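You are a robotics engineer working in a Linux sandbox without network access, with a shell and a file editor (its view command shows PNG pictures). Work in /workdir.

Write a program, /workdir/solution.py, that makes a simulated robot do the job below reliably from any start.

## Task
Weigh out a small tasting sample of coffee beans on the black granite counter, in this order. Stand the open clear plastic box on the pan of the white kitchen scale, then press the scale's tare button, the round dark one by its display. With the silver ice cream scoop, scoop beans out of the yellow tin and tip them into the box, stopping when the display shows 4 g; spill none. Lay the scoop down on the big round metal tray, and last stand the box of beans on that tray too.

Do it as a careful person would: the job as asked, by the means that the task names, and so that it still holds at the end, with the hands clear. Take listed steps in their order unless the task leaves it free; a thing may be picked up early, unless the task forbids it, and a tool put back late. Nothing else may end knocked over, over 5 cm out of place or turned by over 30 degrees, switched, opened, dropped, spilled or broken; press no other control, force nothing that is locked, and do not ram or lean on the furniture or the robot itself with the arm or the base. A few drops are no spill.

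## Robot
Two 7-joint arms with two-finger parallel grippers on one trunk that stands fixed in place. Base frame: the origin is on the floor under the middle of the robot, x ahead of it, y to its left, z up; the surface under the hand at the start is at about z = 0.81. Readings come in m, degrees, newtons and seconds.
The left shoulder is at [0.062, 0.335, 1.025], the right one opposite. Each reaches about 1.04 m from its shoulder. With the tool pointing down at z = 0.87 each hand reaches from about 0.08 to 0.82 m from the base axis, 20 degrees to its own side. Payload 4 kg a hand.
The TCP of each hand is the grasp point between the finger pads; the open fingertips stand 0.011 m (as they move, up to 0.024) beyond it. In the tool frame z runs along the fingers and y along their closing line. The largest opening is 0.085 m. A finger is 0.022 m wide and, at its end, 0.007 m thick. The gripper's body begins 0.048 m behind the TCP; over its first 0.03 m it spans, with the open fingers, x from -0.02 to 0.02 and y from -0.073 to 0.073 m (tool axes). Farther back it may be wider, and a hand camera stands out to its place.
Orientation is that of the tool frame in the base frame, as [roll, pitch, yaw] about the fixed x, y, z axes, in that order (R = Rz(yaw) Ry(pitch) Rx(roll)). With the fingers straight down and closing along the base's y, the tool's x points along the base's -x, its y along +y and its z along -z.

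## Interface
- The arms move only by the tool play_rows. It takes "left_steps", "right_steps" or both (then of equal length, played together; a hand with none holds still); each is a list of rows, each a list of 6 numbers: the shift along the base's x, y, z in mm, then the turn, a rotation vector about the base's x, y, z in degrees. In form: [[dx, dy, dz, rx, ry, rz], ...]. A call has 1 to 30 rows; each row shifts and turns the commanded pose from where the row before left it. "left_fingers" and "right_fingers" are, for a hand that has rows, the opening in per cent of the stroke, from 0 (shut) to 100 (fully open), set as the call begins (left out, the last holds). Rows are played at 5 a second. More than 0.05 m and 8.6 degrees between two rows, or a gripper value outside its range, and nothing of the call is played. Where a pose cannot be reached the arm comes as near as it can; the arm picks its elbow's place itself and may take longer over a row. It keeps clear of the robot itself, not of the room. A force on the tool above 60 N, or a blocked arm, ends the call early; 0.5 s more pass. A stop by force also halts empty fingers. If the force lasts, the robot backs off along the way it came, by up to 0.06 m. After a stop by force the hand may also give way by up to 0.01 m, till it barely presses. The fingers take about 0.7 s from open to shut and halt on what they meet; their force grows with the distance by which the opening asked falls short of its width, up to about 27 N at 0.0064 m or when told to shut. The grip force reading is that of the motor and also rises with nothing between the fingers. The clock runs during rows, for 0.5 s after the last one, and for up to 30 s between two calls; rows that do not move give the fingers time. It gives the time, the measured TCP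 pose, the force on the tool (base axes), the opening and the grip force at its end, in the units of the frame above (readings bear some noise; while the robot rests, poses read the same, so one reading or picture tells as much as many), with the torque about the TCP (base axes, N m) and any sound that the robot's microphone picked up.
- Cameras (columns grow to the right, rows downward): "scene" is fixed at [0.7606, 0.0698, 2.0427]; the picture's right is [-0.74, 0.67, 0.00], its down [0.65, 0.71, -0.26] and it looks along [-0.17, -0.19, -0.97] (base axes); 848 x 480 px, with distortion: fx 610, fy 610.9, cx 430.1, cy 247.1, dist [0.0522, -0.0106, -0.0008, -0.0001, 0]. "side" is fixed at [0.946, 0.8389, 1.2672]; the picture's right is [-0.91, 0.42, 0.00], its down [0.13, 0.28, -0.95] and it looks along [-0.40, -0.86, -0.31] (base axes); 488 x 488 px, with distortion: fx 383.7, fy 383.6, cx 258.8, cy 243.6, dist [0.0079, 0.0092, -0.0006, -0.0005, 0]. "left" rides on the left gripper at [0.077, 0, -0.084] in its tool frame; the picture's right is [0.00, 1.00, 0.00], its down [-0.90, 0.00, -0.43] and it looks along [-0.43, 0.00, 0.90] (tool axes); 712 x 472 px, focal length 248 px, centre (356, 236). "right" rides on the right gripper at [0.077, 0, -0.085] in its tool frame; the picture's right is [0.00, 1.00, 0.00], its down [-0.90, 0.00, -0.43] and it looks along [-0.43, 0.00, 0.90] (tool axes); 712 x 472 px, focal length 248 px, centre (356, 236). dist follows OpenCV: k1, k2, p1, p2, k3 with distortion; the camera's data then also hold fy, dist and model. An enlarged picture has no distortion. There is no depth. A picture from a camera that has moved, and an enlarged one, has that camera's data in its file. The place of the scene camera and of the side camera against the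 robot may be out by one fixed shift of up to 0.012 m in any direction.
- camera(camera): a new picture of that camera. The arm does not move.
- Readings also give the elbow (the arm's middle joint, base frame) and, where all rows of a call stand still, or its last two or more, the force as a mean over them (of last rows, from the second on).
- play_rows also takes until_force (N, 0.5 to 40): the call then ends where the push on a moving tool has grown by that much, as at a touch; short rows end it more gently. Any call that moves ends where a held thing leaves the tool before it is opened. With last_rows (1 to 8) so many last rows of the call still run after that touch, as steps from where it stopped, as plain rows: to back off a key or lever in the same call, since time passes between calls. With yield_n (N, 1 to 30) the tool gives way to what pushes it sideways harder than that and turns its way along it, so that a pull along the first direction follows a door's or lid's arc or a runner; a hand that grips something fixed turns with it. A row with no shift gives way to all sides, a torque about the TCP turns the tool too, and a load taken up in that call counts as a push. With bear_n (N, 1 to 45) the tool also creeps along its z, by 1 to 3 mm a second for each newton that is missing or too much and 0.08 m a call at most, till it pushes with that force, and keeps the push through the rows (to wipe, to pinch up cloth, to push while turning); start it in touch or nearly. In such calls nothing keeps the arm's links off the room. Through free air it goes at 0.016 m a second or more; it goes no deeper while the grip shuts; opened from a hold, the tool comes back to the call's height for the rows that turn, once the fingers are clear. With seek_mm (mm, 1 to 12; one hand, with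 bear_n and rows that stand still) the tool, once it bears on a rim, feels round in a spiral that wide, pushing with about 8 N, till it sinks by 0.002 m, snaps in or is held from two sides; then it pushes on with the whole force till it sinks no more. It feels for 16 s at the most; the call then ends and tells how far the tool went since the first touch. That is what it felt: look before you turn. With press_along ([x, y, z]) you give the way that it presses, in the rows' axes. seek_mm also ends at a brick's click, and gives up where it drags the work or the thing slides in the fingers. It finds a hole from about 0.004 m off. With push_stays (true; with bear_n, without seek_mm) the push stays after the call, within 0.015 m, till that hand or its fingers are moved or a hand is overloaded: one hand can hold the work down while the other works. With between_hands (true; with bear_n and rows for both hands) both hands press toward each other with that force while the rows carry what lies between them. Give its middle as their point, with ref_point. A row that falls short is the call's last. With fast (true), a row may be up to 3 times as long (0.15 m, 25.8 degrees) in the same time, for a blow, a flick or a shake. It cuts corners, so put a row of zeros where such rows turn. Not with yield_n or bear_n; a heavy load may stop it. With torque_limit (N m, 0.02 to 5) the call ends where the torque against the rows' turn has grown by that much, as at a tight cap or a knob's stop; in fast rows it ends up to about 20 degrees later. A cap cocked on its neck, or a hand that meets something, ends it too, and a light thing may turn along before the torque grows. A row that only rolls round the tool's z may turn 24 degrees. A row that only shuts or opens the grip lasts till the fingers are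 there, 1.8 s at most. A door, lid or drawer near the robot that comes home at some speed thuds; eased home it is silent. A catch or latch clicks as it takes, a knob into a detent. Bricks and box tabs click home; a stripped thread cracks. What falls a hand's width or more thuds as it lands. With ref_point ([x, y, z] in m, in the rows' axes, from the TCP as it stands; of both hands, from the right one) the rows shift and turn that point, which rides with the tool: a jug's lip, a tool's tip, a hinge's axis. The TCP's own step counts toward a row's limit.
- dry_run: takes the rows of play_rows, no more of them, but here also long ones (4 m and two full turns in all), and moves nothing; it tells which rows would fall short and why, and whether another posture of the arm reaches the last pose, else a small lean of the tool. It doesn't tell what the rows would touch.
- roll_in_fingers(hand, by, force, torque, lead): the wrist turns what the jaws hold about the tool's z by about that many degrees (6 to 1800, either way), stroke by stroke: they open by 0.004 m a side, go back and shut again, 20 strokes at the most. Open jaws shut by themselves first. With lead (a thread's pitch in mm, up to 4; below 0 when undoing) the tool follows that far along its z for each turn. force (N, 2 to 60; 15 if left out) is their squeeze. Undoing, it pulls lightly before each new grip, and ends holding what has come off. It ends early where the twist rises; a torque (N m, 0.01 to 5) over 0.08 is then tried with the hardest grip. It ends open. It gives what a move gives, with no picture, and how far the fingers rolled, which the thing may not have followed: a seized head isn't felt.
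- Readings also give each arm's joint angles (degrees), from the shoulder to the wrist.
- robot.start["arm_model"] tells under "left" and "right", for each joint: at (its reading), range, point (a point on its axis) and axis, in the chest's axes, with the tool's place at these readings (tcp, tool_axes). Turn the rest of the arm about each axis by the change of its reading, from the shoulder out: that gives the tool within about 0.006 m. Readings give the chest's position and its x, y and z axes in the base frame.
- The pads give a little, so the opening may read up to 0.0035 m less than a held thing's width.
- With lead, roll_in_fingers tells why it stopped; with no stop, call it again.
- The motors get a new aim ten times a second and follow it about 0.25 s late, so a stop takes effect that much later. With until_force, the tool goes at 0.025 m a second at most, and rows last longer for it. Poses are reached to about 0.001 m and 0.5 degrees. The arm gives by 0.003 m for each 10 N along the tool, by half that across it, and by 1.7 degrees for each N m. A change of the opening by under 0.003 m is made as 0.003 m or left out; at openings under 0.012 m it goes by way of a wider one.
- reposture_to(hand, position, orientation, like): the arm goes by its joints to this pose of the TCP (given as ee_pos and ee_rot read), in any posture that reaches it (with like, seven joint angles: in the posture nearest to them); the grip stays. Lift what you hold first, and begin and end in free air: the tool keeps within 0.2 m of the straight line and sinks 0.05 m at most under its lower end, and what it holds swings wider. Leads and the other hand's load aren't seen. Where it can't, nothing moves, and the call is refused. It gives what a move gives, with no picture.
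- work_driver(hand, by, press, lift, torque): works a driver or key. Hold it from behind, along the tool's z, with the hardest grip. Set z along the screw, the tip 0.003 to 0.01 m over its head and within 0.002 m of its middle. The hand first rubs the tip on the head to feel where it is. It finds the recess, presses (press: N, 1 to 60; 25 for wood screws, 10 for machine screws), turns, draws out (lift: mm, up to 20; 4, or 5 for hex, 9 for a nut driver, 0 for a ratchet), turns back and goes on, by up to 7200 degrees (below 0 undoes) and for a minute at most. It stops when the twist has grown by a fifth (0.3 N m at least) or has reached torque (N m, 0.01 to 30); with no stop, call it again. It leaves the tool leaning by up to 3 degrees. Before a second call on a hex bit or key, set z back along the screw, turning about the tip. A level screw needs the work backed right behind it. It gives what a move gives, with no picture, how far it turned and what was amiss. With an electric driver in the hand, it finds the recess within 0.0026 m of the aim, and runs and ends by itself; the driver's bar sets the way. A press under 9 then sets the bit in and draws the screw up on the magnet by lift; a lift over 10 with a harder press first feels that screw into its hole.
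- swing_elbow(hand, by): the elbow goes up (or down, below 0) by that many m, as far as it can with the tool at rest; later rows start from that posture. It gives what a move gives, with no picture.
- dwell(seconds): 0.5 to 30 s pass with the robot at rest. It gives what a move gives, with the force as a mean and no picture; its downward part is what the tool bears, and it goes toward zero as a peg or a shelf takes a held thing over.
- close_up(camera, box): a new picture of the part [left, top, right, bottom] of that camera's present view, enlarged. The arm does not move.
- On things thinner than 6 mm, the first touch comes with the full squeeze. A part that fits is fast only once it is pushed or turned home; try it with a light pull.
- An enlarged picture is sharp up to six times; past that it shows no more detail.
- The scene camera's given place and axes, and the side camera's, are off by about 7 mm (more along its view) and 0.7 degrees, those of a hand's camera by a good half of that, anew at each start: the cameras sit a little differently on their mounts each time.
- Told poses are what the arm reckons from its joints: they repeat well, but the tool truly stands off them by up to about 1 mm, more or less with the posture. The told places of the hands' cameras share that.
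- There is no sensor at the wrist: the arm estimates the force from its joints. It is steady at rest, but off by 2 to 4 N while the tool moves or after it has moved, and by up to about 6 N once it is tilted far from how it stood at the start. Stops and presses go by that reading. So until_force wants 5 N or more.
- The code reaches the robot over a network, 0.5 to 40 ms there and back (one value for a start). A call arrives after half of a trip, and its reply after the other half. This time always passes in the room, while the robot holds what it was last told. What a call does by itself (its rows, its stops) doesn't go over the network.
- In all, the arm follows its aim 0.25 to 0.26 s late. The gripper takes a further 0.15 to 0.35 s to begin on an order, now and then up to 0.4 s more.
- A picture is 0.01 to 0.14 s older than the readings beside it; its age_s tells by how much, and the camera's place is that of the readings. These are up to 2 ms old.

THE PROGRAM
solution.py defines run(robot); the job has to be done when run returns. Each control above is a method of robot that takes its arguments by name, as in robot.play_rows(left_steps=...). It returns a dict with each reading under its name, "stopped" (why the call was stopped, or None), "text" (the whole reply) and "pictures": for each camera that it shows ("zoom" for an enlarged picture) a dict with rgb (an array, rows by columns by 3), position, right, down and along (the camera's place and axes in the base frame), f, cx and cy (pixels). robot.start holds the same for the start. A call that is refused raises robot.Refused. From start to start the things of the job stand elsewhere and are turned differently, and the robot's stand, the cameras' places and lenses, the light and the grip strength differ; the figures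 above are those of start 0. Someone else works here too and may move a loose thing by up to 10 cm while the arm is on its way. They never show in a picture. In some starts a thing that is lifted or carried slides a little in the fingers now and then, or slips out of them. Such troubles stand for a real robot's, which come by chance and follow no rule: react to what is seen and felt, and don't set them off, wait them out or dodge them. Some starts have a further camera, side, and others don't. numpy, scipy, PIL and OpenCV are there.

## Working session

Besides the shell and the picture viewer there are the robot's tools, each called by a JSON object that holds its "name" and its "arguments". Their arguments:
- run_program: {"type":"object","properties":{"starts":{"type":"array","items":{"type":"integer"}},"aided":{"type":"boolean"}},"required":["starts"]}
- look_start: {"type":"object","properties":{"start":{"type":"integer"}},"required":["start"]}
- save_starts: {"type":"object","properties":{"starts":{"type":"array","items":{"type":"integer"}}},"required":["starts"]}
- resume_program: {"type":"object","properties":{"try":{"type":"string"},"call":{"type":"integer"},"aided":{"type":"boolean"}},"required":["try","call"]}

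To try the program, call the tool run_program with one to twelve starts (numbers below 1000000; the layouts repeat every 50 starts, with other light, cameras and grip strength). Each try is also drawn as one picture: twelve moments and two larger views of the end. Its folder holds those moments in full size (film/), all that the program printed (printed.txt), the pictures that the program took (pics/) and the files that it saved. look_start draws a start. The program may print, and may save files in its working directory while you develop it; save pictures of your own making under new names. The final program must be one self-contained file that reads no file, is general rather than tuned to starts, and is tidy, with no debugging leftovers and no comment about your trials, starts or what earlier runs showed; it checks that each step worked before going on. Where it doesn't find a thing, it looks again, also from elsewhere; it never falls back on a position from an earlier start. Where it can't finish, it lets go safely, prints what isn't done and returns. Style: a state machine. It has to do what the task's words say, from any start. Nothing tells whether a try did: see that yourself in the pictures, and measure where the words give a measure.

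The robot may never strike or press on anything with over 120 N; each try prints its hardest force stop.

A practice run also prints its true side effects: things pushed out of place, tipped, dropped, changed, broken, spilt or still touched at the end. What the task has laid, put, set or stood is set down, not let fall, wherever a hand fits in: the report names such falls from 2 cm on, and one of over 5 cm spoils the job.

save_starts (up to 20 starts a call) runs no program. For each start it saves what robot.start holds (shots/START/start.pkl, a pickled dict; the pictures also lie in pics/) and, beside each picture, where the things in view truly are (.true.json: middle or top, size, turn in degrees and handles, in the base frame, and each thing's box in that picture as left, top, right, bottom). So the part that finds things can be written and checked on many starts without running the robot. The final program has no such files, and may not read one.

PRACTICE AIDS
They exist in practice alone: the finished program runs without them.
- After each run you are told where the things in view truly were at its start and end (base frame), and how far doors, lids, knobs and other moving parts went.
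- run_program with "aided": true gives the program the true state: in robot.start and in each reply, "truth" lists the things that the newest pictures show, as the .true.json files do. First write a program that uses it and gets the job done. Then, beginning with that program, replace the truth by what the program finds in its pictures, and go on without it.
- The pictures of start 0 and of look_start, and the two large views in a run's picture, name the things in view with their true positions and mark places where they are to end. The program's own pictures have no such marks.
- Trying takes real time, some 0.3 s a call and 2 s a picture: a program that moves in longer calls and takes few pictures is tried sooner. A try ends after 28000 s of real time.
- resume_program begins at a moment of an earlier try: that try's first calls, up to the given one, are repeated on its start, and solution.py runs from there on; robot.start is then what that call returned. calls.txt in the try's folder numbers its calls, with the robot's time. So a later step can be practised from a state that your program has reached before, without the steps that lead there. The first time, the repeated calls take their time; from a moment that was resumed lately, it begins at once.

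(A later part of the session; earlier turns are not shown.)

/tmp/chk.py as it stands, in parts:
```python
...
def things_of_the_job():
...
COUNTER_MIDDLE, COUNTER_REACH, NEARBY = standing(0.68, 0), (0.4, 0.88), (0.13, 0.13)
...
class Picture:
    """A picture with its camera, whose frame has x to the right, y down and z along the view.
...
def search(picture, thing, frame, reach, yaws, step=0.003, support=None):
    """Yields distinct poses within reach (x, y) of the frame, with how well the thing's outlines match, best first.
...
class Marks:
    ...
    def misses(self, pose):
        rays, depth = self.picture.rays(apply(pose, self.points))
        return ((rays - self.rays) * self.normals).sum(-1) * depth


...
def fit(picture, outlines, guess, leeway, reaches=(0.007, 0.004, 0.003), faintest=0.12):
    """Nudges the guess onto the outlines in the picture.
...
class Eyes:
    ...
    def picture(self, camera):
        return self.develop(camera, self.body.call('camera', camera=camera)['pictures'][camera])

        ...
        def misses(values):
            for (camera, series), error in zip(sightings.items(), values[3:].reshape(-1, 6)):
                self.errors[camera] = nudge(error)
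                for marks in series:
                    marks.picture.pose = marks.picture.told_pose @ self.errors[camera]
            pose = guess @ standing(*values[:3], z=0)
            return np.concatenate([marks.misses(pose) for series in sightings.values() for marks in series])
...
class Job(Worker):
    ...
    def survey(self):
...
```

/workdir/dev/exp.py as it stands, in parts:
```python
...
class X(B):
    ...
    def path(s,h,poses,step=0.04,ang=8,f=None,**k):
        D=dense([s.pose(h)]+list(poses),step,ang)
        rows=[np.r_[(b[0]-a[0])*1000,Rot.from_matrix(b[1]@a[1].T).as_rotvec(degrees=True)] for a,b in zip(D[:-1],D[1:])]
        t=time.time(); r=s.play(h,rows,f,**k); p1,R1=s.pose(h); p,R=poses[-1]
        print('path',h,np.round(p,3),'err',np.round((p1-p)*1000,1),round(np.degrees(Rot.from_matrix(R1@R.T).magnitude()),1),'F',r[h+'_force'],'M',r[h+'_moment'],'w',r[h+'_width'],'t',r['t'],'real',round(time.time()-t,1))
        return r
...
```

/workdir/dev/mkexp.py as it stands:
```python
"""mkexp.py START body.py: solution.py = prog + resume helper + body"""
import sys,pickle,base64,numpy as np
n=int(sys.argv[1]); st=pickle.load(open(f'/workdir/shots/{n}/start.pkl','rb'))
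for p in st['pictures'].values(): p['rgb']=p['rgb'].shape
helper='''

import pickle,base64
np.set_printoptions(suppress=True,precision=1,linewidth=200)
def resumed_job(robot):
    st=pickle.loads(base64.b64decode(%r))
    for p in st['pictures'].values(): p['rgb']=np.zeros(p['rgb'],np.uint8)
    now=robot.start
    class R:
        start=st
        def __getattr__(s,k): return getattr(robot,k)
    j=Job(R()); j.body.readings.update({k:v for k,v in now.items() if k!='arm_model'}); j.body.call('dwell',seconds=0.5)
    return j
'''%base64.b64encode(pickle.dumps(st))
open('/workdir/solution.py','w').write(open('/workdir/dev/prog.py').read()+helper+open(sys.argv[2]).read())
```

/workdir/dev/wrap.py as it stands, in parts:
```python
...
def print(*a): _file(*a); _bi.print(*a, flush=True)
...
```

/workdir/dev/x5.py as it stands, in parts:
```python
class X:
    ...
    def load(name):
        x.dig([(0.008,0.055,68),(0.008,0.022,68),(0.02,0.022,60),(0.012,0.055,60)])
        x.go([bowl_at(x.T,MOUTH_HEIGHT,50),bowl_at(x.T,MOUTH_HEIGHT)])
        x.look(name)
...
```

View /tmp/disp.png

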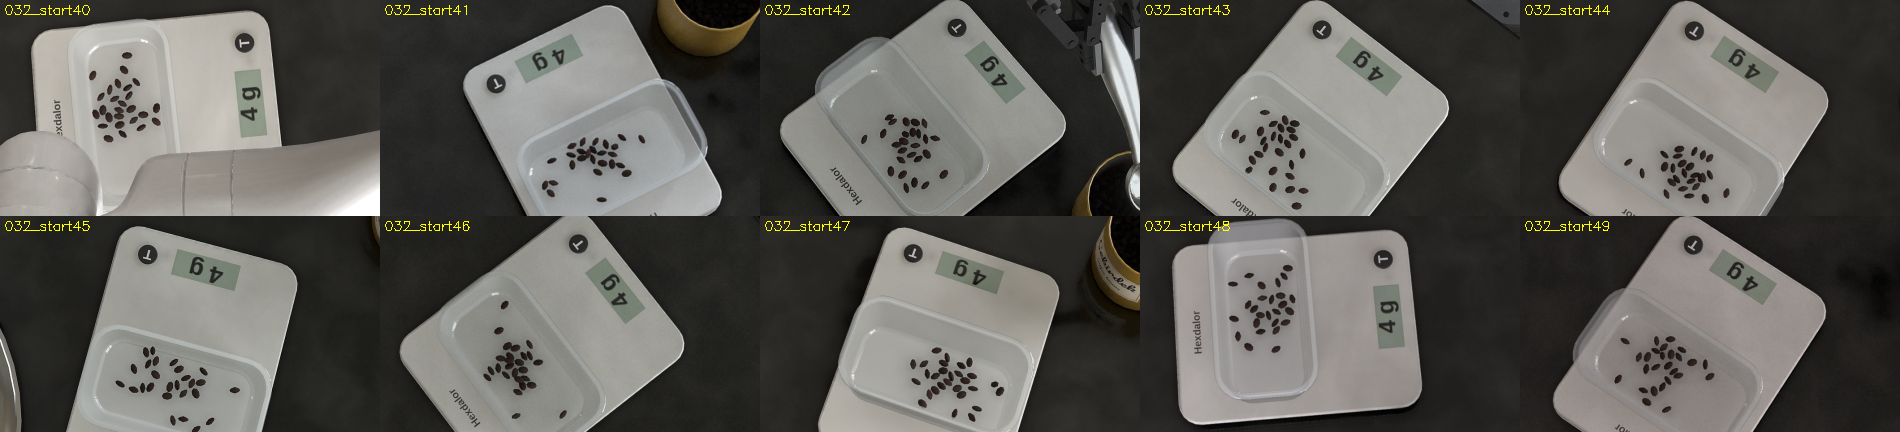

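View /tmp/e.png

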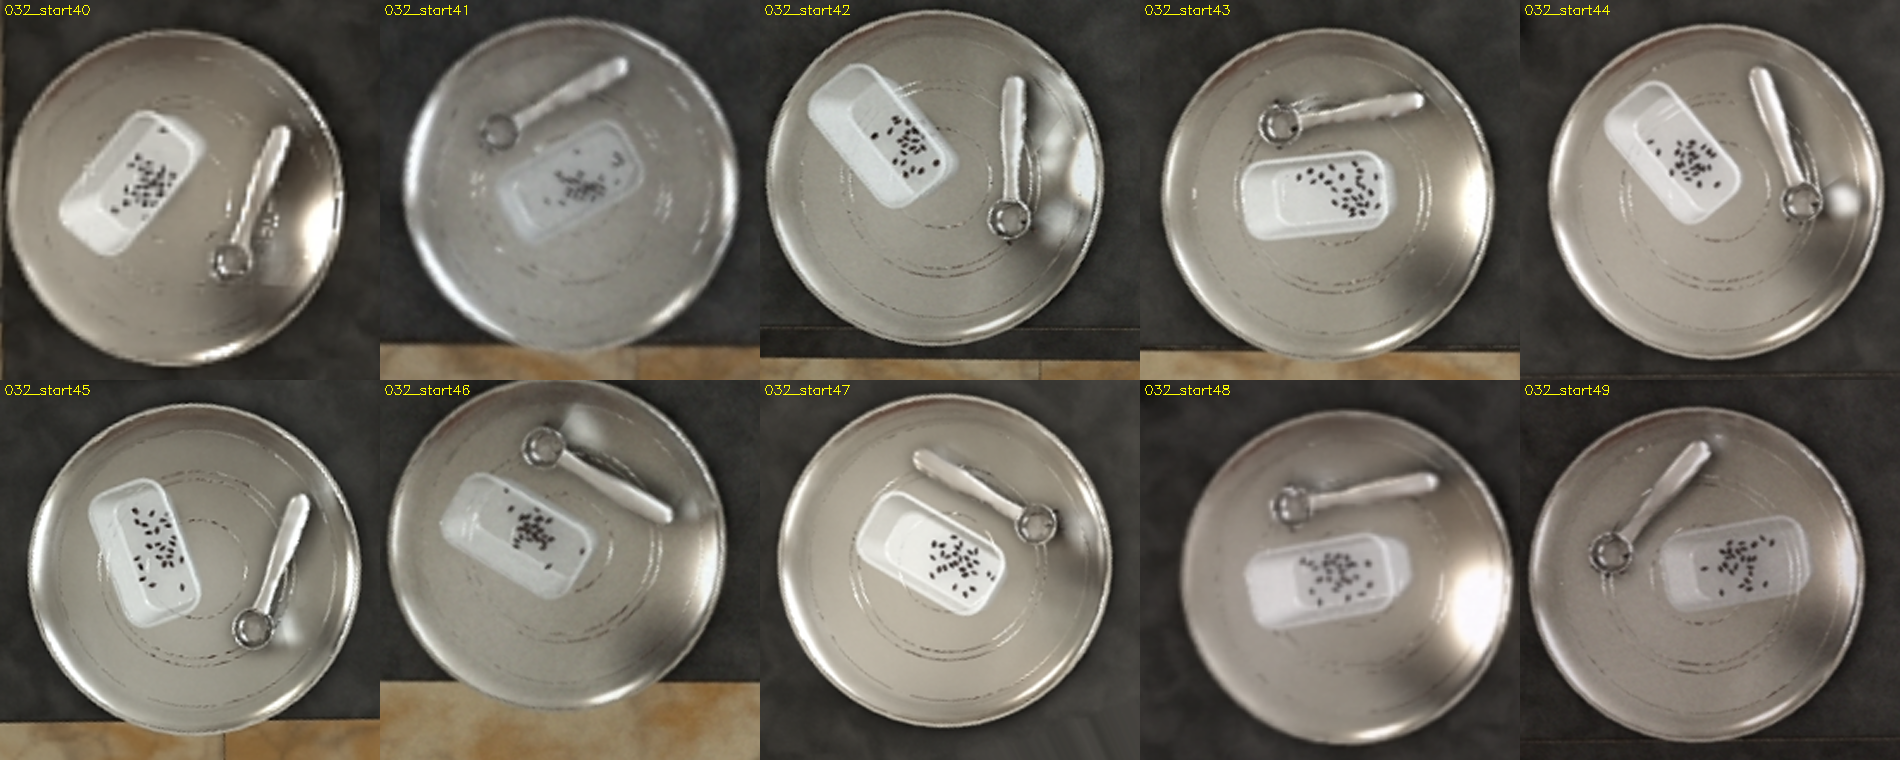

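View /tmp/m.png

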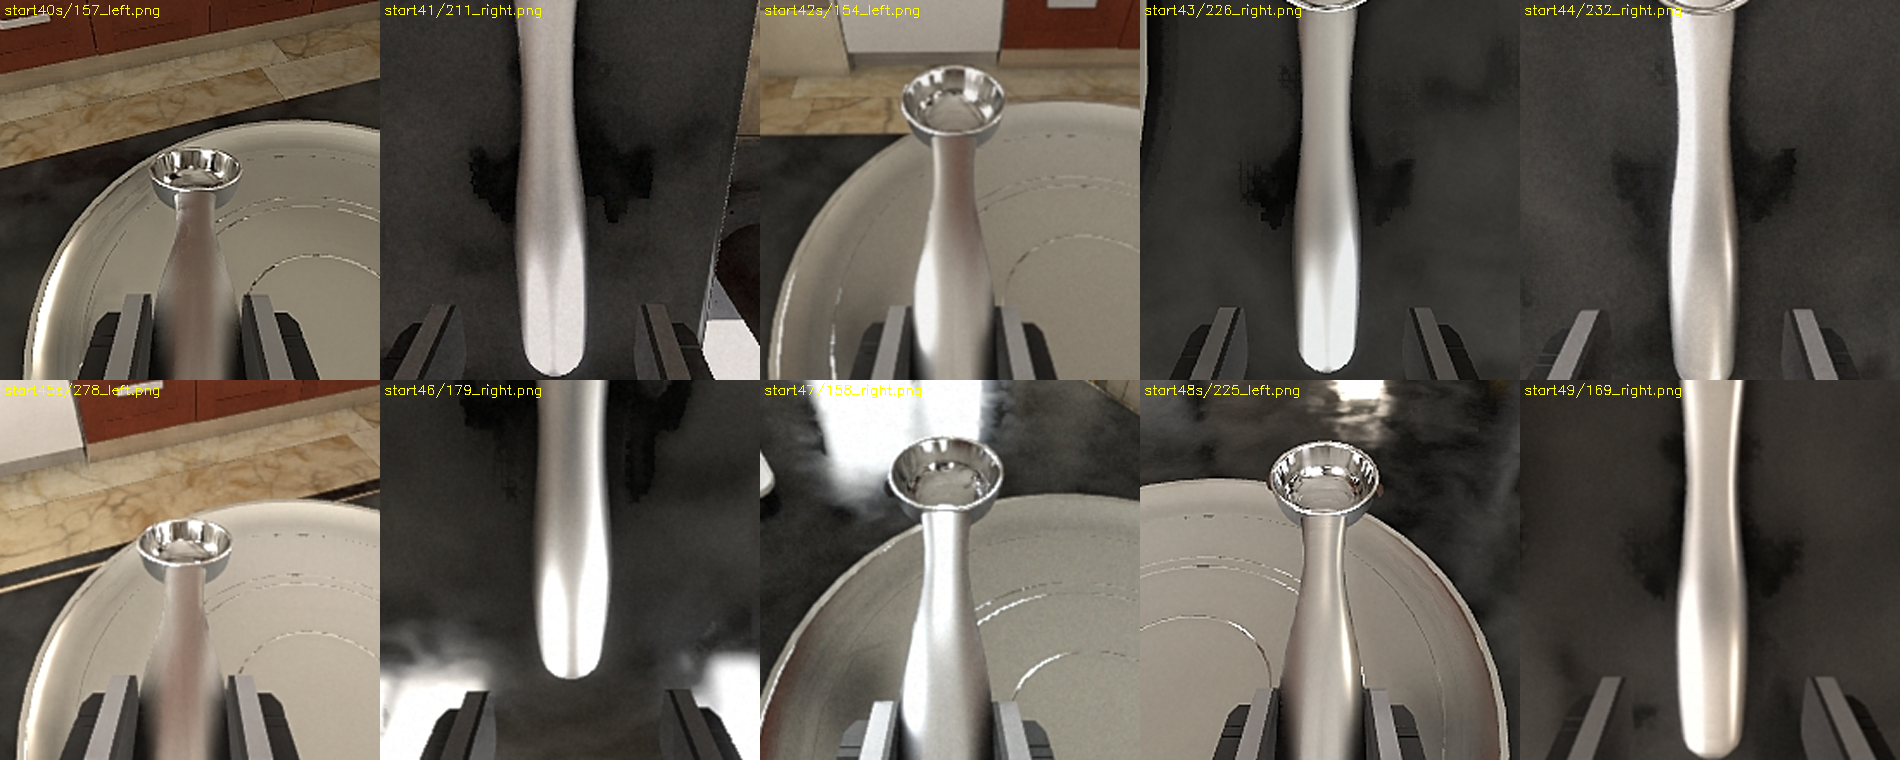

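View /workdir/runs/032_start40/pics/177_scene.png

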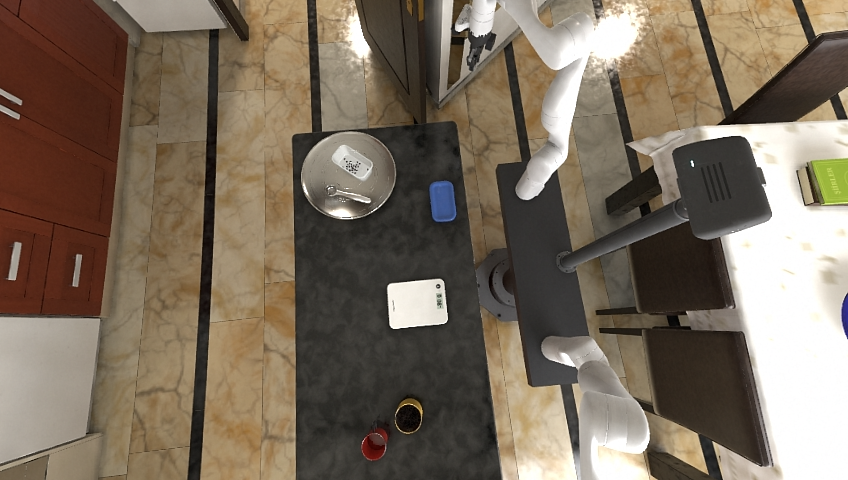

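```bash
cd /workdir && ls runs/032_start40/pics | grep png | head -24 | tr '\n' ' '; echo; sed -n 56,260p dev/src/30_sight.py
```

```text
000_left.png 000_right.png 000_scene.png 000_side.png 004_scene.png 005_scene.png 006_side.png 007_zoom.png 009_left.png 012_left.png 014_left.png 018_right.png 021_right.png 023_right.png 026_scene.png 028_right.png 035_right.png 040_zoom.png 042_right.png 043_zoom.png 046_right.png 050_zoom.png 053_right.png 054_zoom.png 
        return self.centre + self.focal * rays

    def shows(self, points):
        """Whether the points lie in the picture and clear of the camera's own gripper."""
        pixels = self.pixels(points)
        inside = ((pixels > 3) & (pixels < np.array(self.rgb.shape[1::-1]) - 4)).all(-1)
        if self.opening is not None:
            rays = self.rays(points)[0]
            aside, down = np.abs(rays[..., 0]), rays[..., 1]
            between_fingers = (aside < min(4.5 * (self.opening - 0.012), 0.18)) & (down < 0.65)
            inside &= between_fingers | (down < 0.17 + 0.4 * np.maximum(aside - 0.35, 0))
        return inside

    def colours(self, points):
        pixels = self.pixels(points).astype(np.float32)
        return cv2.remap(self.rgb, pixels, None, cv2.INTER_LINEAR, borderMode=cv2.BORDER_REPLICATE)

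    def from_above(self, frame, half_cells, step, block=None):
        """The frame's plane, rows along its x and columns along its y, and the cells in view off the block's edge."""
        def grid(finer):
            x, y = (step * ((np.arange((2 * half + 1) * finer) + 0.5) / finer - half - 0.5) for half in half_cells)
            return frame[:3, 3] + x[:, None, None] * frame[:3, 0] + y[None, :, None] * frame[:3, 1]
        finer = int(np.clip(np.ceil(step * self.focal[0] / norm(frame[:3, 3] - self.pose[:3, 3]) / 1.5), 1, 3))
        shown = self.shows(grid(1))
        if block is not None:
            eye, top = self.pose[:3, 3], block.pose[2, 3] + block.height
            at_its_top = eye + (grid(1) - eye) * (eye[2] - top) / (eye[2] - frame[2, 3])
            shown &= np.abs(block.side_distance(at_its_top)) > 0.007
        return cv2.resize(self.colours(grid(finer)), shown.shape[::-1], interpolation=cv2.INTER_AREA), shown


def doubled(vectors):
    """Level vectors with their angles doubled and their lengths squared, so that opposite ones become alike."""
    x, y = vectors[..., 0], vectors[..., 1]
    return np.stack([x * x - y * y, 2 * x * y], -1)


def search(picture, thing, frame, reach, yaws, step=0.003, support=None):
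    """Yields distinct poses within reach (x, y) of the frame, with how well the thing's outlines match, best first.

    On a light support the outlines are faint, and lighter or darker than it; the support's own edge does not count.
    """
    faint = support is not None
    outlines = thing.outlines + (thing.faint_outlines if faint else [])
    size = int(np.hypot(thing.shape.length, thing.shape.width) / 2 / step) + 3
    cells = np.ceil(np.array(reach) / step).astype(int)
    scores, in_view = np.zeros((2, len(yaws), *(2 * cells + 1)), np.float32)
    for outline in outlines:
        rgb, shown = picture.from_above(raised(frame, outline.points[0, 2]), cells + size, step, support)
        channel = cv2.GaussianBlur(CHANNELS['bright' if faint else outline.channel](rgb), (0, 0), 0.9)
        slope = np.dstack(np.gradient(channel)) / (cv2.GaussianBlur(rgb.mean(-1), (0, 0), 1.5) + 20)[..., None]
        slope *= (shown / np.sqrt((slope ** 2).sum(-1) + (0.005 if faint else 0.06) ** 2))[..., None]
        if faint:
            slope = cv2.GaussianBlur(doubled(slope), (0, 0), 0.8)
        points, normals, weight = outline.points, outline.normals, 1.0
        if outline.ridge:
            normals, weight = np.r_[normals, -normals], 0.5
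            points = np.r_[points, points] + 1.1 * step * normals
        for index, yaw in enumerate(yaws):
            pattern = np.zeros((2 * size + 1, 2 * size + 1, 3), np.float32)
            rows, columns = (np.round(apply(turn('z', yaw), points)[:, :2] / step).astype(int) + size).T
            inward = apply(turn('z', yaw), -normals)[:, :2]
            np.add.at(pattern, (rows, columns),
                      weight * np.c_[doubled(inward) if faint else inward, np.ones(len(rows))])
            scores[index] += cv2.matchTemplate(slope, pattern[..., :2].copy(), cv2.TM_CCORR)
            in_view[index] += cv2.matchTemplate(shown.astype(np.float32), pattern[..., 2].copy(), cv2.TM_CCORR)
    total = sum(len(outline.points) for outline in outlines)
    scores /= np.maximum(in_view, 0.4 * total) * 0.8 + 0.2 * total
    offsets = np.moveaxis(np.indices(scores.shape[1:]), 0, -1) * step - cells * step
    for _ in range(4):
        index, *cell = np.unravel_index(scores.argmax(), scores.shape)
        offset = offsets[tuple(cell)]
        yield frame @ shift(*offset) @ turn('z', yaws[index]), float(scores.max())
        alike = np.abs(wrapped(np.subtract(yaws, yaws[index]), thing.period or 360)) < 30
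        scores[alike[:, None, None] & (norm(offsets - offset, axis=-1) < 0.04)] = 0


@dataclass
class Marks:
    """Points of a thing's outlines, each with the line in a picture on which it was seen."""
    picture: Picture
    points: np.ndarray
    rays: np.ndarray
    normals: np.ndarray
    sought: int

    def misses(self, pose):
        rays, depth = self.picture.rays(apply(pose, self.points))
        return ((rays - self.rays) * self.normals).sum(-1) * depth


def find_marks(picture, outlines, pose, reach, faintest):
    """Looks across the outlines, as far as reach to either side, for the edges that belong to them."""
    found, sought = [], 0
    for outline in outlines:
        points, normals = apply(pose, outline.points), outline.normals @ pose[:3, :3].T
        tangents = np.cross(pose[:3, 2], normals)
        pixel = np.median(picture.rays(points)[1]) / picture.focal[0]
        blur = max(0.8 * pixel, reach / 8, 0.0005 * outline.ridge)
        step = blur / 2
        offsets = step * np.arange(-int(reach / step) - 6, int(reach / step) + 7)
        across = points[:, None] + offsets[:, None] * normals[:, None]
        rgb = np.mean([picture.colours(across + part * tangents[:, None]) for part in (-0.001, 0, 0.001)], 0)
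        profile = CHANNELS[outline.channel](rgb) / (rgb.mean((1, 2))[:, None] + 20)
        strength = -5 * (1 + outline.ridge) * gaussian_filter1d(profile, 2, order=1 + outline.ridge, mode='nearest')
        peaks = (strength > np.roll(strength, 1, 1)) & (strength >= np.roll(strength, -1, 1))
        nearness = (np.abs(offsets) <= reach) * (1 - 0.5 * (offsets / reach) ** 2)
        best = (peaks * np.sqrt(strength.clip(0)) * nearness).argmax(1).clip(1, len(offsets) - 2)
        before, peak, after = (strength[np.arange(len(best)), best + side] for side in (-1, 0, 1))
        offset = offsets[best] + step * ((after - before) / (2 * (2 * peak - before - after) + 1e-9)).clip(-1, 1)
        spots = points + offset[:, None] * normals
        rays = picture.rays(spots)[0]
        square = (picture.rays(spots + 0.001 * tangents)[0] - rays)[:, ::-1] * [1, -1]
        shown = picture.shows(points)
        sought += shown.sum()
        row = np.c_[outline.points, rays, square / (norm(square, axis=1, keepdims=True) + 1e-12)]
        found.append(row[shown & (peak > faintest) & (best > 1)])
    return Marks(picture, *np.split(np.concatenate(found), [3, 5], axis=1), sought)


def robust_solution(misses, values, leeway, tolerance):
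    """Improves the values, each expected within its leeway of zero, so that most misses fall under the tolerance."""
    def residuals(scaled):
        miss = misses(scaled * leeway) / tolerance
        return np.r_[np.sign(miss) * np.sqrt(np.log1p(miss ** 2)), scaled]
    return least_squares(residuals, values / leeway, max_nfev=25).x * leeway


def fit(picture, outlines, guess, leeway, reaches=(0.007, 0.004, 0.003), faintest=0.12):
    """Nudges the guess onto the outlines in the picture.

    Gives the pose, the share of the outlines in view that agree with it, and the marks.
    """
    values, leeway = np.zeros(6), np.array(leeway) + 1e-6
    for reach in reaches:
        marks = find_marks(picture, outlines, guess @ nudge(values), reach, faintest)
        values = robust_solution(lambda tried: marks.misses(guess @ nudge(tried)), values, leeway, reach / 4)
    pose = guess @ nudge(values)
    tolerance = max(0.0015, 1.2 * norm(pose[:3, 3] - picture.pose[:3, 3]) / picture.focal[0])
    total = sum(len(outline.points) for outline in outlines)
    return pose, (np.abs(marks.misses(pose)) < tolerance).sum() / max(marks.sought, 0.35 * total), marks


def locate(picture, thing, near, reach):
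    """The pose of a thing that stands on the counter within reach (x, y) of a frame; None if it is not seen there."""
    best, found = 1.15, None
    step = 0.004 if max(reach) > 0.2 else 0.003
    for guess, match in search(picture, thing, near, reach, np.arange(0, thing.period or 1, 6), step):
        if match + 1 > best:
            pose, share, _ = fit(picture, thing.outlines, guess, [0.01, 0.01, 0, 0, 0, 5 * bool(thing.period)])
            if share > 0.5 and match + share > best:
                best, found = match + share, pose
    return found


def locate_on(picture, thing, support, height):
    """The pose of a thing that stands on a light support, or None.  Near its last pose a fainter trace of it counts."""
    def best(frame, reach, yaws):
        return next(search(picture, thing, at_height(frame, COUNTER + height), reach, yaws, 0.002, support))
    near, near_match = best(thing.pose, (0.012, 0.012), np.arange(-6, 7, 3))
    far, far_match = best(support.pose, NEARBY, np.arange(0, thing.period, 3))
    if far_match > max(near_match + 0.1, 0.5):
        return far
    return near if near_match > 0.4 else None


def locate_red(picture, others):
    """The pose of a red thing of the mug's size that stands apart from the other blocks, or None."""
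    spots = counter_grid(np.arange(0.3, 1.1, 0.005), np.arange(-1, 1, 0.005), MUG.height / 2)
    red, green, blue = np.moveaxis(picture.colours(spots), -1, 0)
    sight = picture.pose[:3, 3] - spots
    found = picture.shows(spots) & (sight[..., 2] > 0.6 * norm(sight, axis=-1))
    found &= (red > 1.45 * np.maximum(green, blue) + 8) & (green < blue + 0.17 * red)
    for block in others:
        found &= block.side_distance(spots) > 0.015
    share = cv2.GaussianBlur(np.float32(found), (0, 0), 5)
    return standing(*spots.reshape(-1, 3)[share.argmax(), :2]) if share.max() > 0.25 else None


def bare_counter(picture, block):
    """Whether the picture shows nothing but the dark counter where the block would stand."""
    ring = np.pad(1.2 * block.outline(0.01)[0], [(0, 0), (0, 1)])
    spots = apply(block.pose, np.linspace(0, 1, 8)[:, None, None] * ring)
    dark = np.median(picture.colours(counter_grid(np.arange(0.45, 0.9, 0.02), np.arange(-0.5, 0.5, 0.02))))
    return picture.shows(spots).all() and (picture.colours(spots).max(-1) > 1.6 * dark + 15).mean() < 0.02


def letters_in(blot):
    """The letters that a blot of ink stands for; neighbouring digits may touch."""
    height, width = blot.shape
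    if height < 20:
        return '-'
    text = ''
    for ink in np.array_split(blot, max(round(width / height / 0.77), 1), axis=1):
        columns = np.flatnonzero(ink.mean(0) >= min(0.07, ink.mean()))
        trimmed = np.float32(ink[:, columns[0]:columns[-1] + 1])
        cells = 9 * cv2.resize(trimmed, (6, 9), interpolation=cv2.INTER_AREA).ravel()
        misfit, letter = min((np.abs(cells - [*map(int, rows.replace(' ', ''))]).mean(), letter)
                             for letter, rows in GLYPHS.items())
        text += letter if misfit < 1.3 else '?'
    return text


def read_display(picture, scale_pose):
    """The grams that the display shows, or None if it cannot be read."""
```

```bash
cd /workdir && cat > dev/t_tray.py <<'EOF'
import sys,glob; sys.path.insert(0,'/workdir/dev')
from replay import *
th={t.name:t for t in things_of_the_job()}; t=th['tray']
files=[f'runs/032_start{n}/pics/004_scene.png' for n in range(40,50)]+[f'runs/024_start{n}/pics/000_scene.png' for n in range(30,40)]+[f'shots/{n}/pics/000_scene.png' for n in range(30)]
for f in files:
    try: p=Picture(load(f))
    except Exception as e: print(f,e); continue
    out=[]
    for guess,match in search(p,t,COUNTER_MIDDLE,COUNTER_REACH,[0],0.004):
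        pose,share,marks=fit(p,t.outlines,guess,[0.01,0.01,0,0,0,0])
        m=marks.misses(pose)
        out.append(f'({pose[0,3]:.3f} {pose[1,3]:.3f}) m {match:.2f} s {share:.2f} n {len(m)}/{marks.sought} med|miss| {1000*np.median(np.abs(m)) if len(m) else 0:.1f}')
    print(f.split('/')[1][-7:], 'z %.2f'%p.pose[2,3], ' | '.join(out[:2]))
EOF
OMP_NUM_THREADS=1 python dev/t_tray.py
```

```text
start40 z 2.15 (0.809 -0.458) m 0.78 s 0.49 n 49/100 med|miss| 0.5 | (0.495 0.091) m 0.31 s 0.14 n 14/100 med|miss| 1.1
start41 z 2.12 (0.849 -0.551) m 0.91 s 0.63 n 63/100 med|miss| 0.5 | (1.060 0.254) m 0.32 s 0.12 n 12/100 med|miss| 1.1
start42 z 2.04 (0.892 -0.207) m 0.86 s 0.70 n 72/100 med|miss| 0.7 | (0.595 0.282) m 0.25 s 0.07 n 8/100 med|miss| 0.7
start43 z 2.19 (0.862 -0.499) m 0.93 s 0.75 n 83/100 med|miss| 0.5 | (0.547 0.105) m 0.26 s 0.11 n 13/100 med|miss| 1.3
start44 z 2.14 (0.820 -0.440) m 0.92 s 0.71 n 73/100 med|miss| 0.6 | (0.343 -0.863) m 0.29 s 0.18 n 9/49 med|miss| 0.7
start45 z 2.08 (0.904 -0.359) m 0.95 s 1.00 n 100/100 med|miss| 0.8 | (0.683 -0.066) m 0.24 s 0.09 n 10/100 med|miss| 0.7
start46 z 2.16 (0.840 -0.473) m 0.81 s 0.81 n 82/100 med|miss| 0.8 | (0.858 0.246) m 0.30 s 0.08 n 5/60 med|miss| 0.3
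start47 z 2.07 (0.811 -0.420) m 0.95 s 0.81 n 95/100 med|miss| 1.1 | (0.690 0.359) m 0.31 s 0.21 n 15/61 med|miss| 1.1
start48 z 2.08 (0.779 -0.395) m 0.95 s 0.96 n 96/100 med|miss| 0.5 | (0.465 0.670) m 0.27 s 0.17 n 8/35 med|miss| 1.4
start49 z 2.15 (0.844 -0.428) m 0.93 s 0.72 n 75/100 med|miss| 0.7 | (0.278 0.681) m 0.26 s 0.08 n 6/65 med|miss| 0.5
start30 z 2.25 (0.856 -0.514) m 0.95 s 0.90 n 90/100 med|miss| 1.0 | (0.853 0.819) m 0.28 s 0.10 n 10/100 med|miss| 1.2
start31 z 2.16 (0.780 -0.443) m 0.94 s 0.72 n 78/100 med|miss| 0.7 | (0.826 -0.797) m 0.25 s 0.15 n 13/78 med|miss| 0.6
start32 z 2.17 (0.842 -0.555) m 0.87 s 0.70 n 70/100 med|miss| 0.5 | (0.978 0.415) m 0.26 s 0.14 n 14/100 med|miss| 2.2
start33 z 2.16 (0.828 -0.595) m 0.93 s 0.65 n 65/100 med|miss| 0.7 | (0.286 0.557) m 0.31 s 0.12 n 12/100 med|miss| 0.8
start34 z 2.07 (0.734 -0.327) m 0.96 s 1.00 n 100/100 med|miss| 0.6 | (0.491 0.100) m 0.26 s 0.05 n 6/100 med|miss| 0.1
start35 z 2.14 (0.877 -0.410) m 0.58 s 0.68 n 69/100 med|miss| 0.8 | (0.622 0.646) m 0.32 s 0.22 n 11/45 med|miss| 0.2
start36 z 2.07 (0.879 -0.274) m 0.95 s 0.65 n 76/100 med|miss| 0.5 | (0.290 0.596) m 0.26 s 0.12 n 7/59 med|miss| 1.3
start37 z 2.17 (0.895 -0.313) m 0.94 s 0.87 n 87/100 med|miss| 0.4 | (0.999 0.793) m 0.25 s 0.17 n 17/100 med|miss| 0.5
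start38 z 2.12 (0.762 -0.250) m 0.93 s 0.86 n 89/100 med|miss| 0.7 | (0.519 0.034) m 0.25 s 0.16 n 18/100 med|miss| 1.0
start39 z 2.30 (0.857 -0.207) m 0.94 s 0.93 n 93/100 med|miss| 0.6 | (0.492 0.202) m 0.31 s 0.18 n 19/100 med|miss| 0.7
0 z 2.04 (0.850 -0.422) m 0.97 s 1.00 n 100/100 med|miss| 0.6 | (0.305 -0.644) m 0.30 s 0.21 n 13/61 med|miss| 0.7
1 z 1.97 (0.826 -0.202) m 0.98 s 1.00 n 100/100 med|miss| 1.0 | (0.278 0.670) m 0.29 s 0.11 n 7/54 med|miss| 0.4
2 z 2.23 (0.833 -0.367) m 0.96 s 0.68 n 68/100 med|miss| 0.5 | (0.369 -0.501) m 0.27 s 0.14 n 14/100 med|miss| 0.7
3 z 2.06 (0.868 -0.352) m 0.94 s 0.73 n 73/100 med|miss| 0.4 | (0.300 -0.471) m 0.28 s 0.13 n 13/100 med|miss| 0.6
4 z 2.15 (0.768 -0.283) m 0.93 s 0.79 n 79/100 med|miss| 0.7 | (0.377 -0.842) m 0.26 s 0.16 n 16/100 med|miss| 1.6
5 z 2.14 (0.867 -0.248) m 0.96 s 0.76 n 76/100 med|miss| 0.6 | (0.903 -0.278) m 0.28 s 0.15 n 15/100 med|miss| 1.3
6 z 2.10 (0.799 -0.585) m 0.82 s 0.76 n 76/100 med|miss| 0.6 | (0.509 -0.173) m 0.28 s 0.15 n 16/100 med|miss| 1.0
7 z 2.08 (0.876 -0.329) m 0.93 s 0.80 n 82/100 med|miss| 0.7 | (0.837 -0.686) m 0.27 s 0.28 n 12/43 med|miss| 0.5
8 z 2.05 (0.773 -0.533) m 0.74 s 0.57 n 58/100 med|miss| 1.0 | (0.429 0.438) m 0.26 s 0.18 n 11/62 med|miss| 0.5
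9 z 2.17 (0.773 -0.232) m 0.97 s 0.92 n 92/100 med|miss| 0.7 | (0.497 0.022) m 0.25 s 0.13 n 13/100 med|miss| 0.4
10 z 2.07 (0.865 -0.297) m 0.83 s 0.88 n 94/100 med|miss| 0.7 | (0.542 -0.033) m 0.26 s 0.14 n 15/100 med|miss| 1.4
11 z 2.15 (0.903 -0.348) m 0.96 s 0.87 n 87/100 med|miss| 0.8 | (0.784 0.667) m 0.30 s 0.31 n 15/48 med|miss| 0.5
12 z 2.10 (0.774 -0.457) m 0.88 s 0.62 n 62/100 med|miss| 0.6 | (0.315 0.660) m 0.26 s 0.10 n 5/48 med|miss| 0.1
13 z 2.02 (0.883 -0.298) m 0.90 s 0.73 n 73/100 med|miss| 0.9 | (0.886 0.881) m 0.35 s 0.19 n 9/47 med|miss| 0.6
14 z 2.21 (0.801 -0.540) m 0.87 s 0.61 n 61/100 med|miss| 0.6 | (1.031 0.434) m 0.35 s 0.16 n 16/100 med|miss| 1.1
15 z 2.18 (0.810 -0.511) m 0.92 s 0.71 n 72/100 med|miss| 0.6 | (1.069 0.814) m 0.27 s 0.12 n 9/73 med|miss| 0.6
16 z 2.12 (0.837 -0.539) m 0.95 s 0.76 n 76/100 med|miss| 0.4 | (0.414 0.428) m 0.27 s 0.11 n 11/100 med|miss| 1.1
17 z 2.24 (0.778 -0.510) m 0.97 s 0.98 n 98/100 med|miss| 0.6 | (1.076 0.491) m 0.26 s 0.13 n 8/61 med|miss| 0.7
18 z 2.11 (0.741 -0.314) m 0.94 s 0.78 n 89/100 med|miss| 0.8 | (0.282 0.795) m 0.30 s 0.13 n 10/75 med|miss| 0.6
19 z 2.04 (0.595 0.458) m 0.98 s 0.97 n 97/100 med|miss| 0.6 | (0.344 -0.830) m 0.38 s 0.25 n 17/68 med|miss| 0.9
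20 z 1.98 (0.818 -0.595) m 0.89 s 0.72 n 76/100 med|miss| 0.6 | (0.373 -0.790) m 0.31 s 0.19 n 10/54 med|miss| 1.6
21 z 2.21 (0.891 -0.394) m 0.97 s 1.00 n 100/100 med|miss| 0.4 | (0.660 -0.100) m 0.31 s 0.22 n 22/100 med|miss| 1.3
22 z 2.11 (0.791 -0.560) m 0.90 s 0.61 n 64/100 med|miss| 0.7 | (0.641 0.518) m 0.28 s 0.24 n 12/46 med|miss| 0.4
23 z 2.04 (0.791 -0.214) m 0.93 s 0.71 n 74/100 med|miss| 0.3 | (0.520 0.077) m 0.29 s 0.16 n 19/100 med|miss| 1.3
24 z 2.13 (0.821 -0.393) m 0.94 s 0.76 n 83/100 med|miss| 0.9 | (0.434 0.572) m 0.26 s 0.10 n 8/80 med|miss| 0.7
25 z 2.05 (0.940 -0.372) m 0.78 s 0.82 n 82/100 med|miss| 0.7 | (0.904 0.674) m 0.34 s 0.19 n 19/100 med|miss| 1.0
26 z 2.12 (0.773 -0.238) m 0.97 s 0.99 n 99/100 med|miss| 0.8 | (0.581 0.287) m 0.30 s 0.14 n 14/100 med|miss| 0.9
27 z 2.07 (0.852 -0.329) m 0.87 s 0.94 n 94/100 med|miss| 0.8 | (0.534 0.833) m 0.30 s 0.20 n 20/100 med|miss| 1.7
28 z 2.00 (0.774 -0.481) m 0.96 s 1.00 n 100/100 med|miss| 0.8 | (0.300 0.016) m 0.31 s 0.14 n 14/100 med|miss| 1.0
29 z 2.13 (0.837 -0.620) m 0.86 s 0.65 n 71/100 med|miss| 0.6 | (0.974 0.328) m 0.27 s 0.14 n 7/31 med|miss| 0.7
```

```bash
cd /workdir && head -4 runs/024_start32/calls.txt && cat > dev/x6.py <<'EOF'
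_locate=locate
def locate(picture,thing,near,reach):
    if thing.name=='tray' and picture.opening is None: return None
    return _locate(picture,thing,near,reach)
def run(robot):
    j=resumed_job(robot)
    print(j.survey().__name__, 'tray', 1000*j.tray.place)
EOF
python dev/mkexp.py 32 dev/x6.py
```

```text
1 4.2 s play_rows
2 8.2 s play_rows
3 8.2 s camera
4 12.2 s close_up
```

{"name": "resume_program", "arguments": {"try": "024_start32", "call": 2}}

```text
start 32: the program ran to its end; ended at 60 s after 28 calls; force stops 0; side effects: none; picture: runs/033_start32/film.png
truly, at the start (base frame, m): food box middle [0.396, -0.157, 0.84], turned -88.0 degrees; kitchen scale pan top [0.588, -0.058, 0.828], turned -90.0 degrees; kitchen scale tare button middle [0.484, -0.113, 0.829], slid to -0.0 (shut 0.0, open 0.002); ice cream scoop middle [0.5, 0.333, 0.823], turned 107.0 degrees; coffee bean tin middle [0.7, 0.245, 0.852], turned -59.0 degrees; serving tray middle [0.842, -0.542, 0.819], turned 158.0 degrees; lid middle [0.43, -0.458, 0.818], turned -90.0 degrees; kitchen scale middle [0.57, -0.058, 0.819], turned -90.0 degrees
truly, at the end (base frame, m): food box middle [0.396, -0.157, 0.84], turned -88.0 degrees; kitchen scale pan top [0.588, -0.058, 0.828], turned -90.0 degrees; kitchen scale tare button middle [0.484, -0.113, 0.829], slid to -0.0 (shut 0.0, open 0.002); ice cream scoop middle [0.5, 0.333, 0.823], turned 107.0 degrees; coffee bean tin middle [0.7, 0.245, 0.852], turned -59.0 degrees; serving tray middle [0.842, -0.542, 0.819], turned 158.0 degrees; lid middle [0.43, -0.458, 0.818], turned -90.0 degrees
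truly, parts that move: kitchen scale tare button slides from 0 (shut) to 2 (open) mm: -0 at the start, -0 to -0 on the way, -0 at the end
box_to_scale tray [ 838.1 -544.5  810. ]
```

```bash
cd /workdir && cp dev/sol_024_clean.py solution.py && cmp solution.py runs/032_start49/solution.py && echo "solution.py is the tested file"
```

```text
solution.py is the tested file
```

View /workdir/runs/032_start45/film.png

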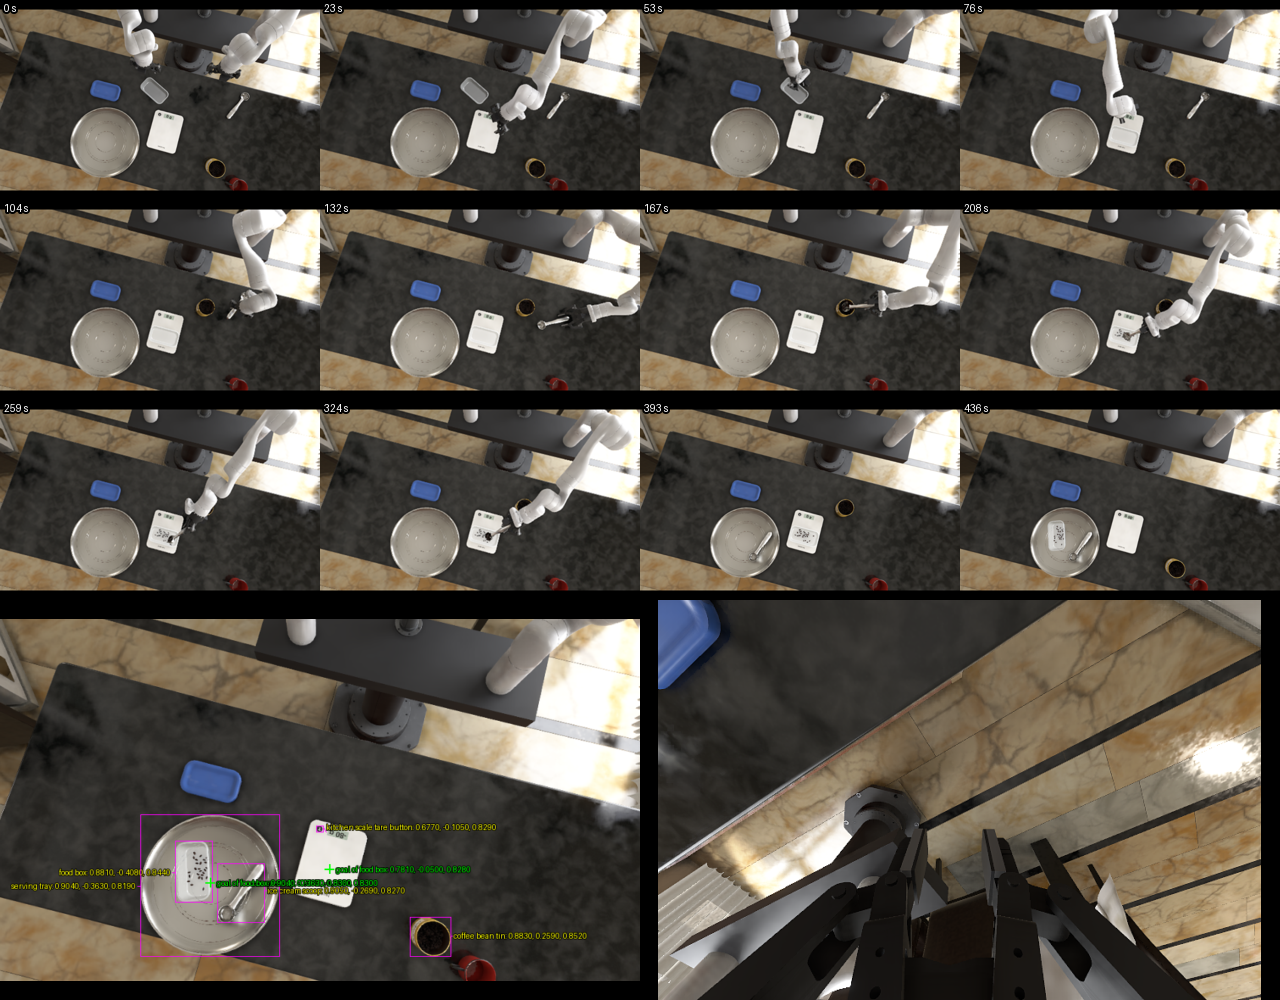

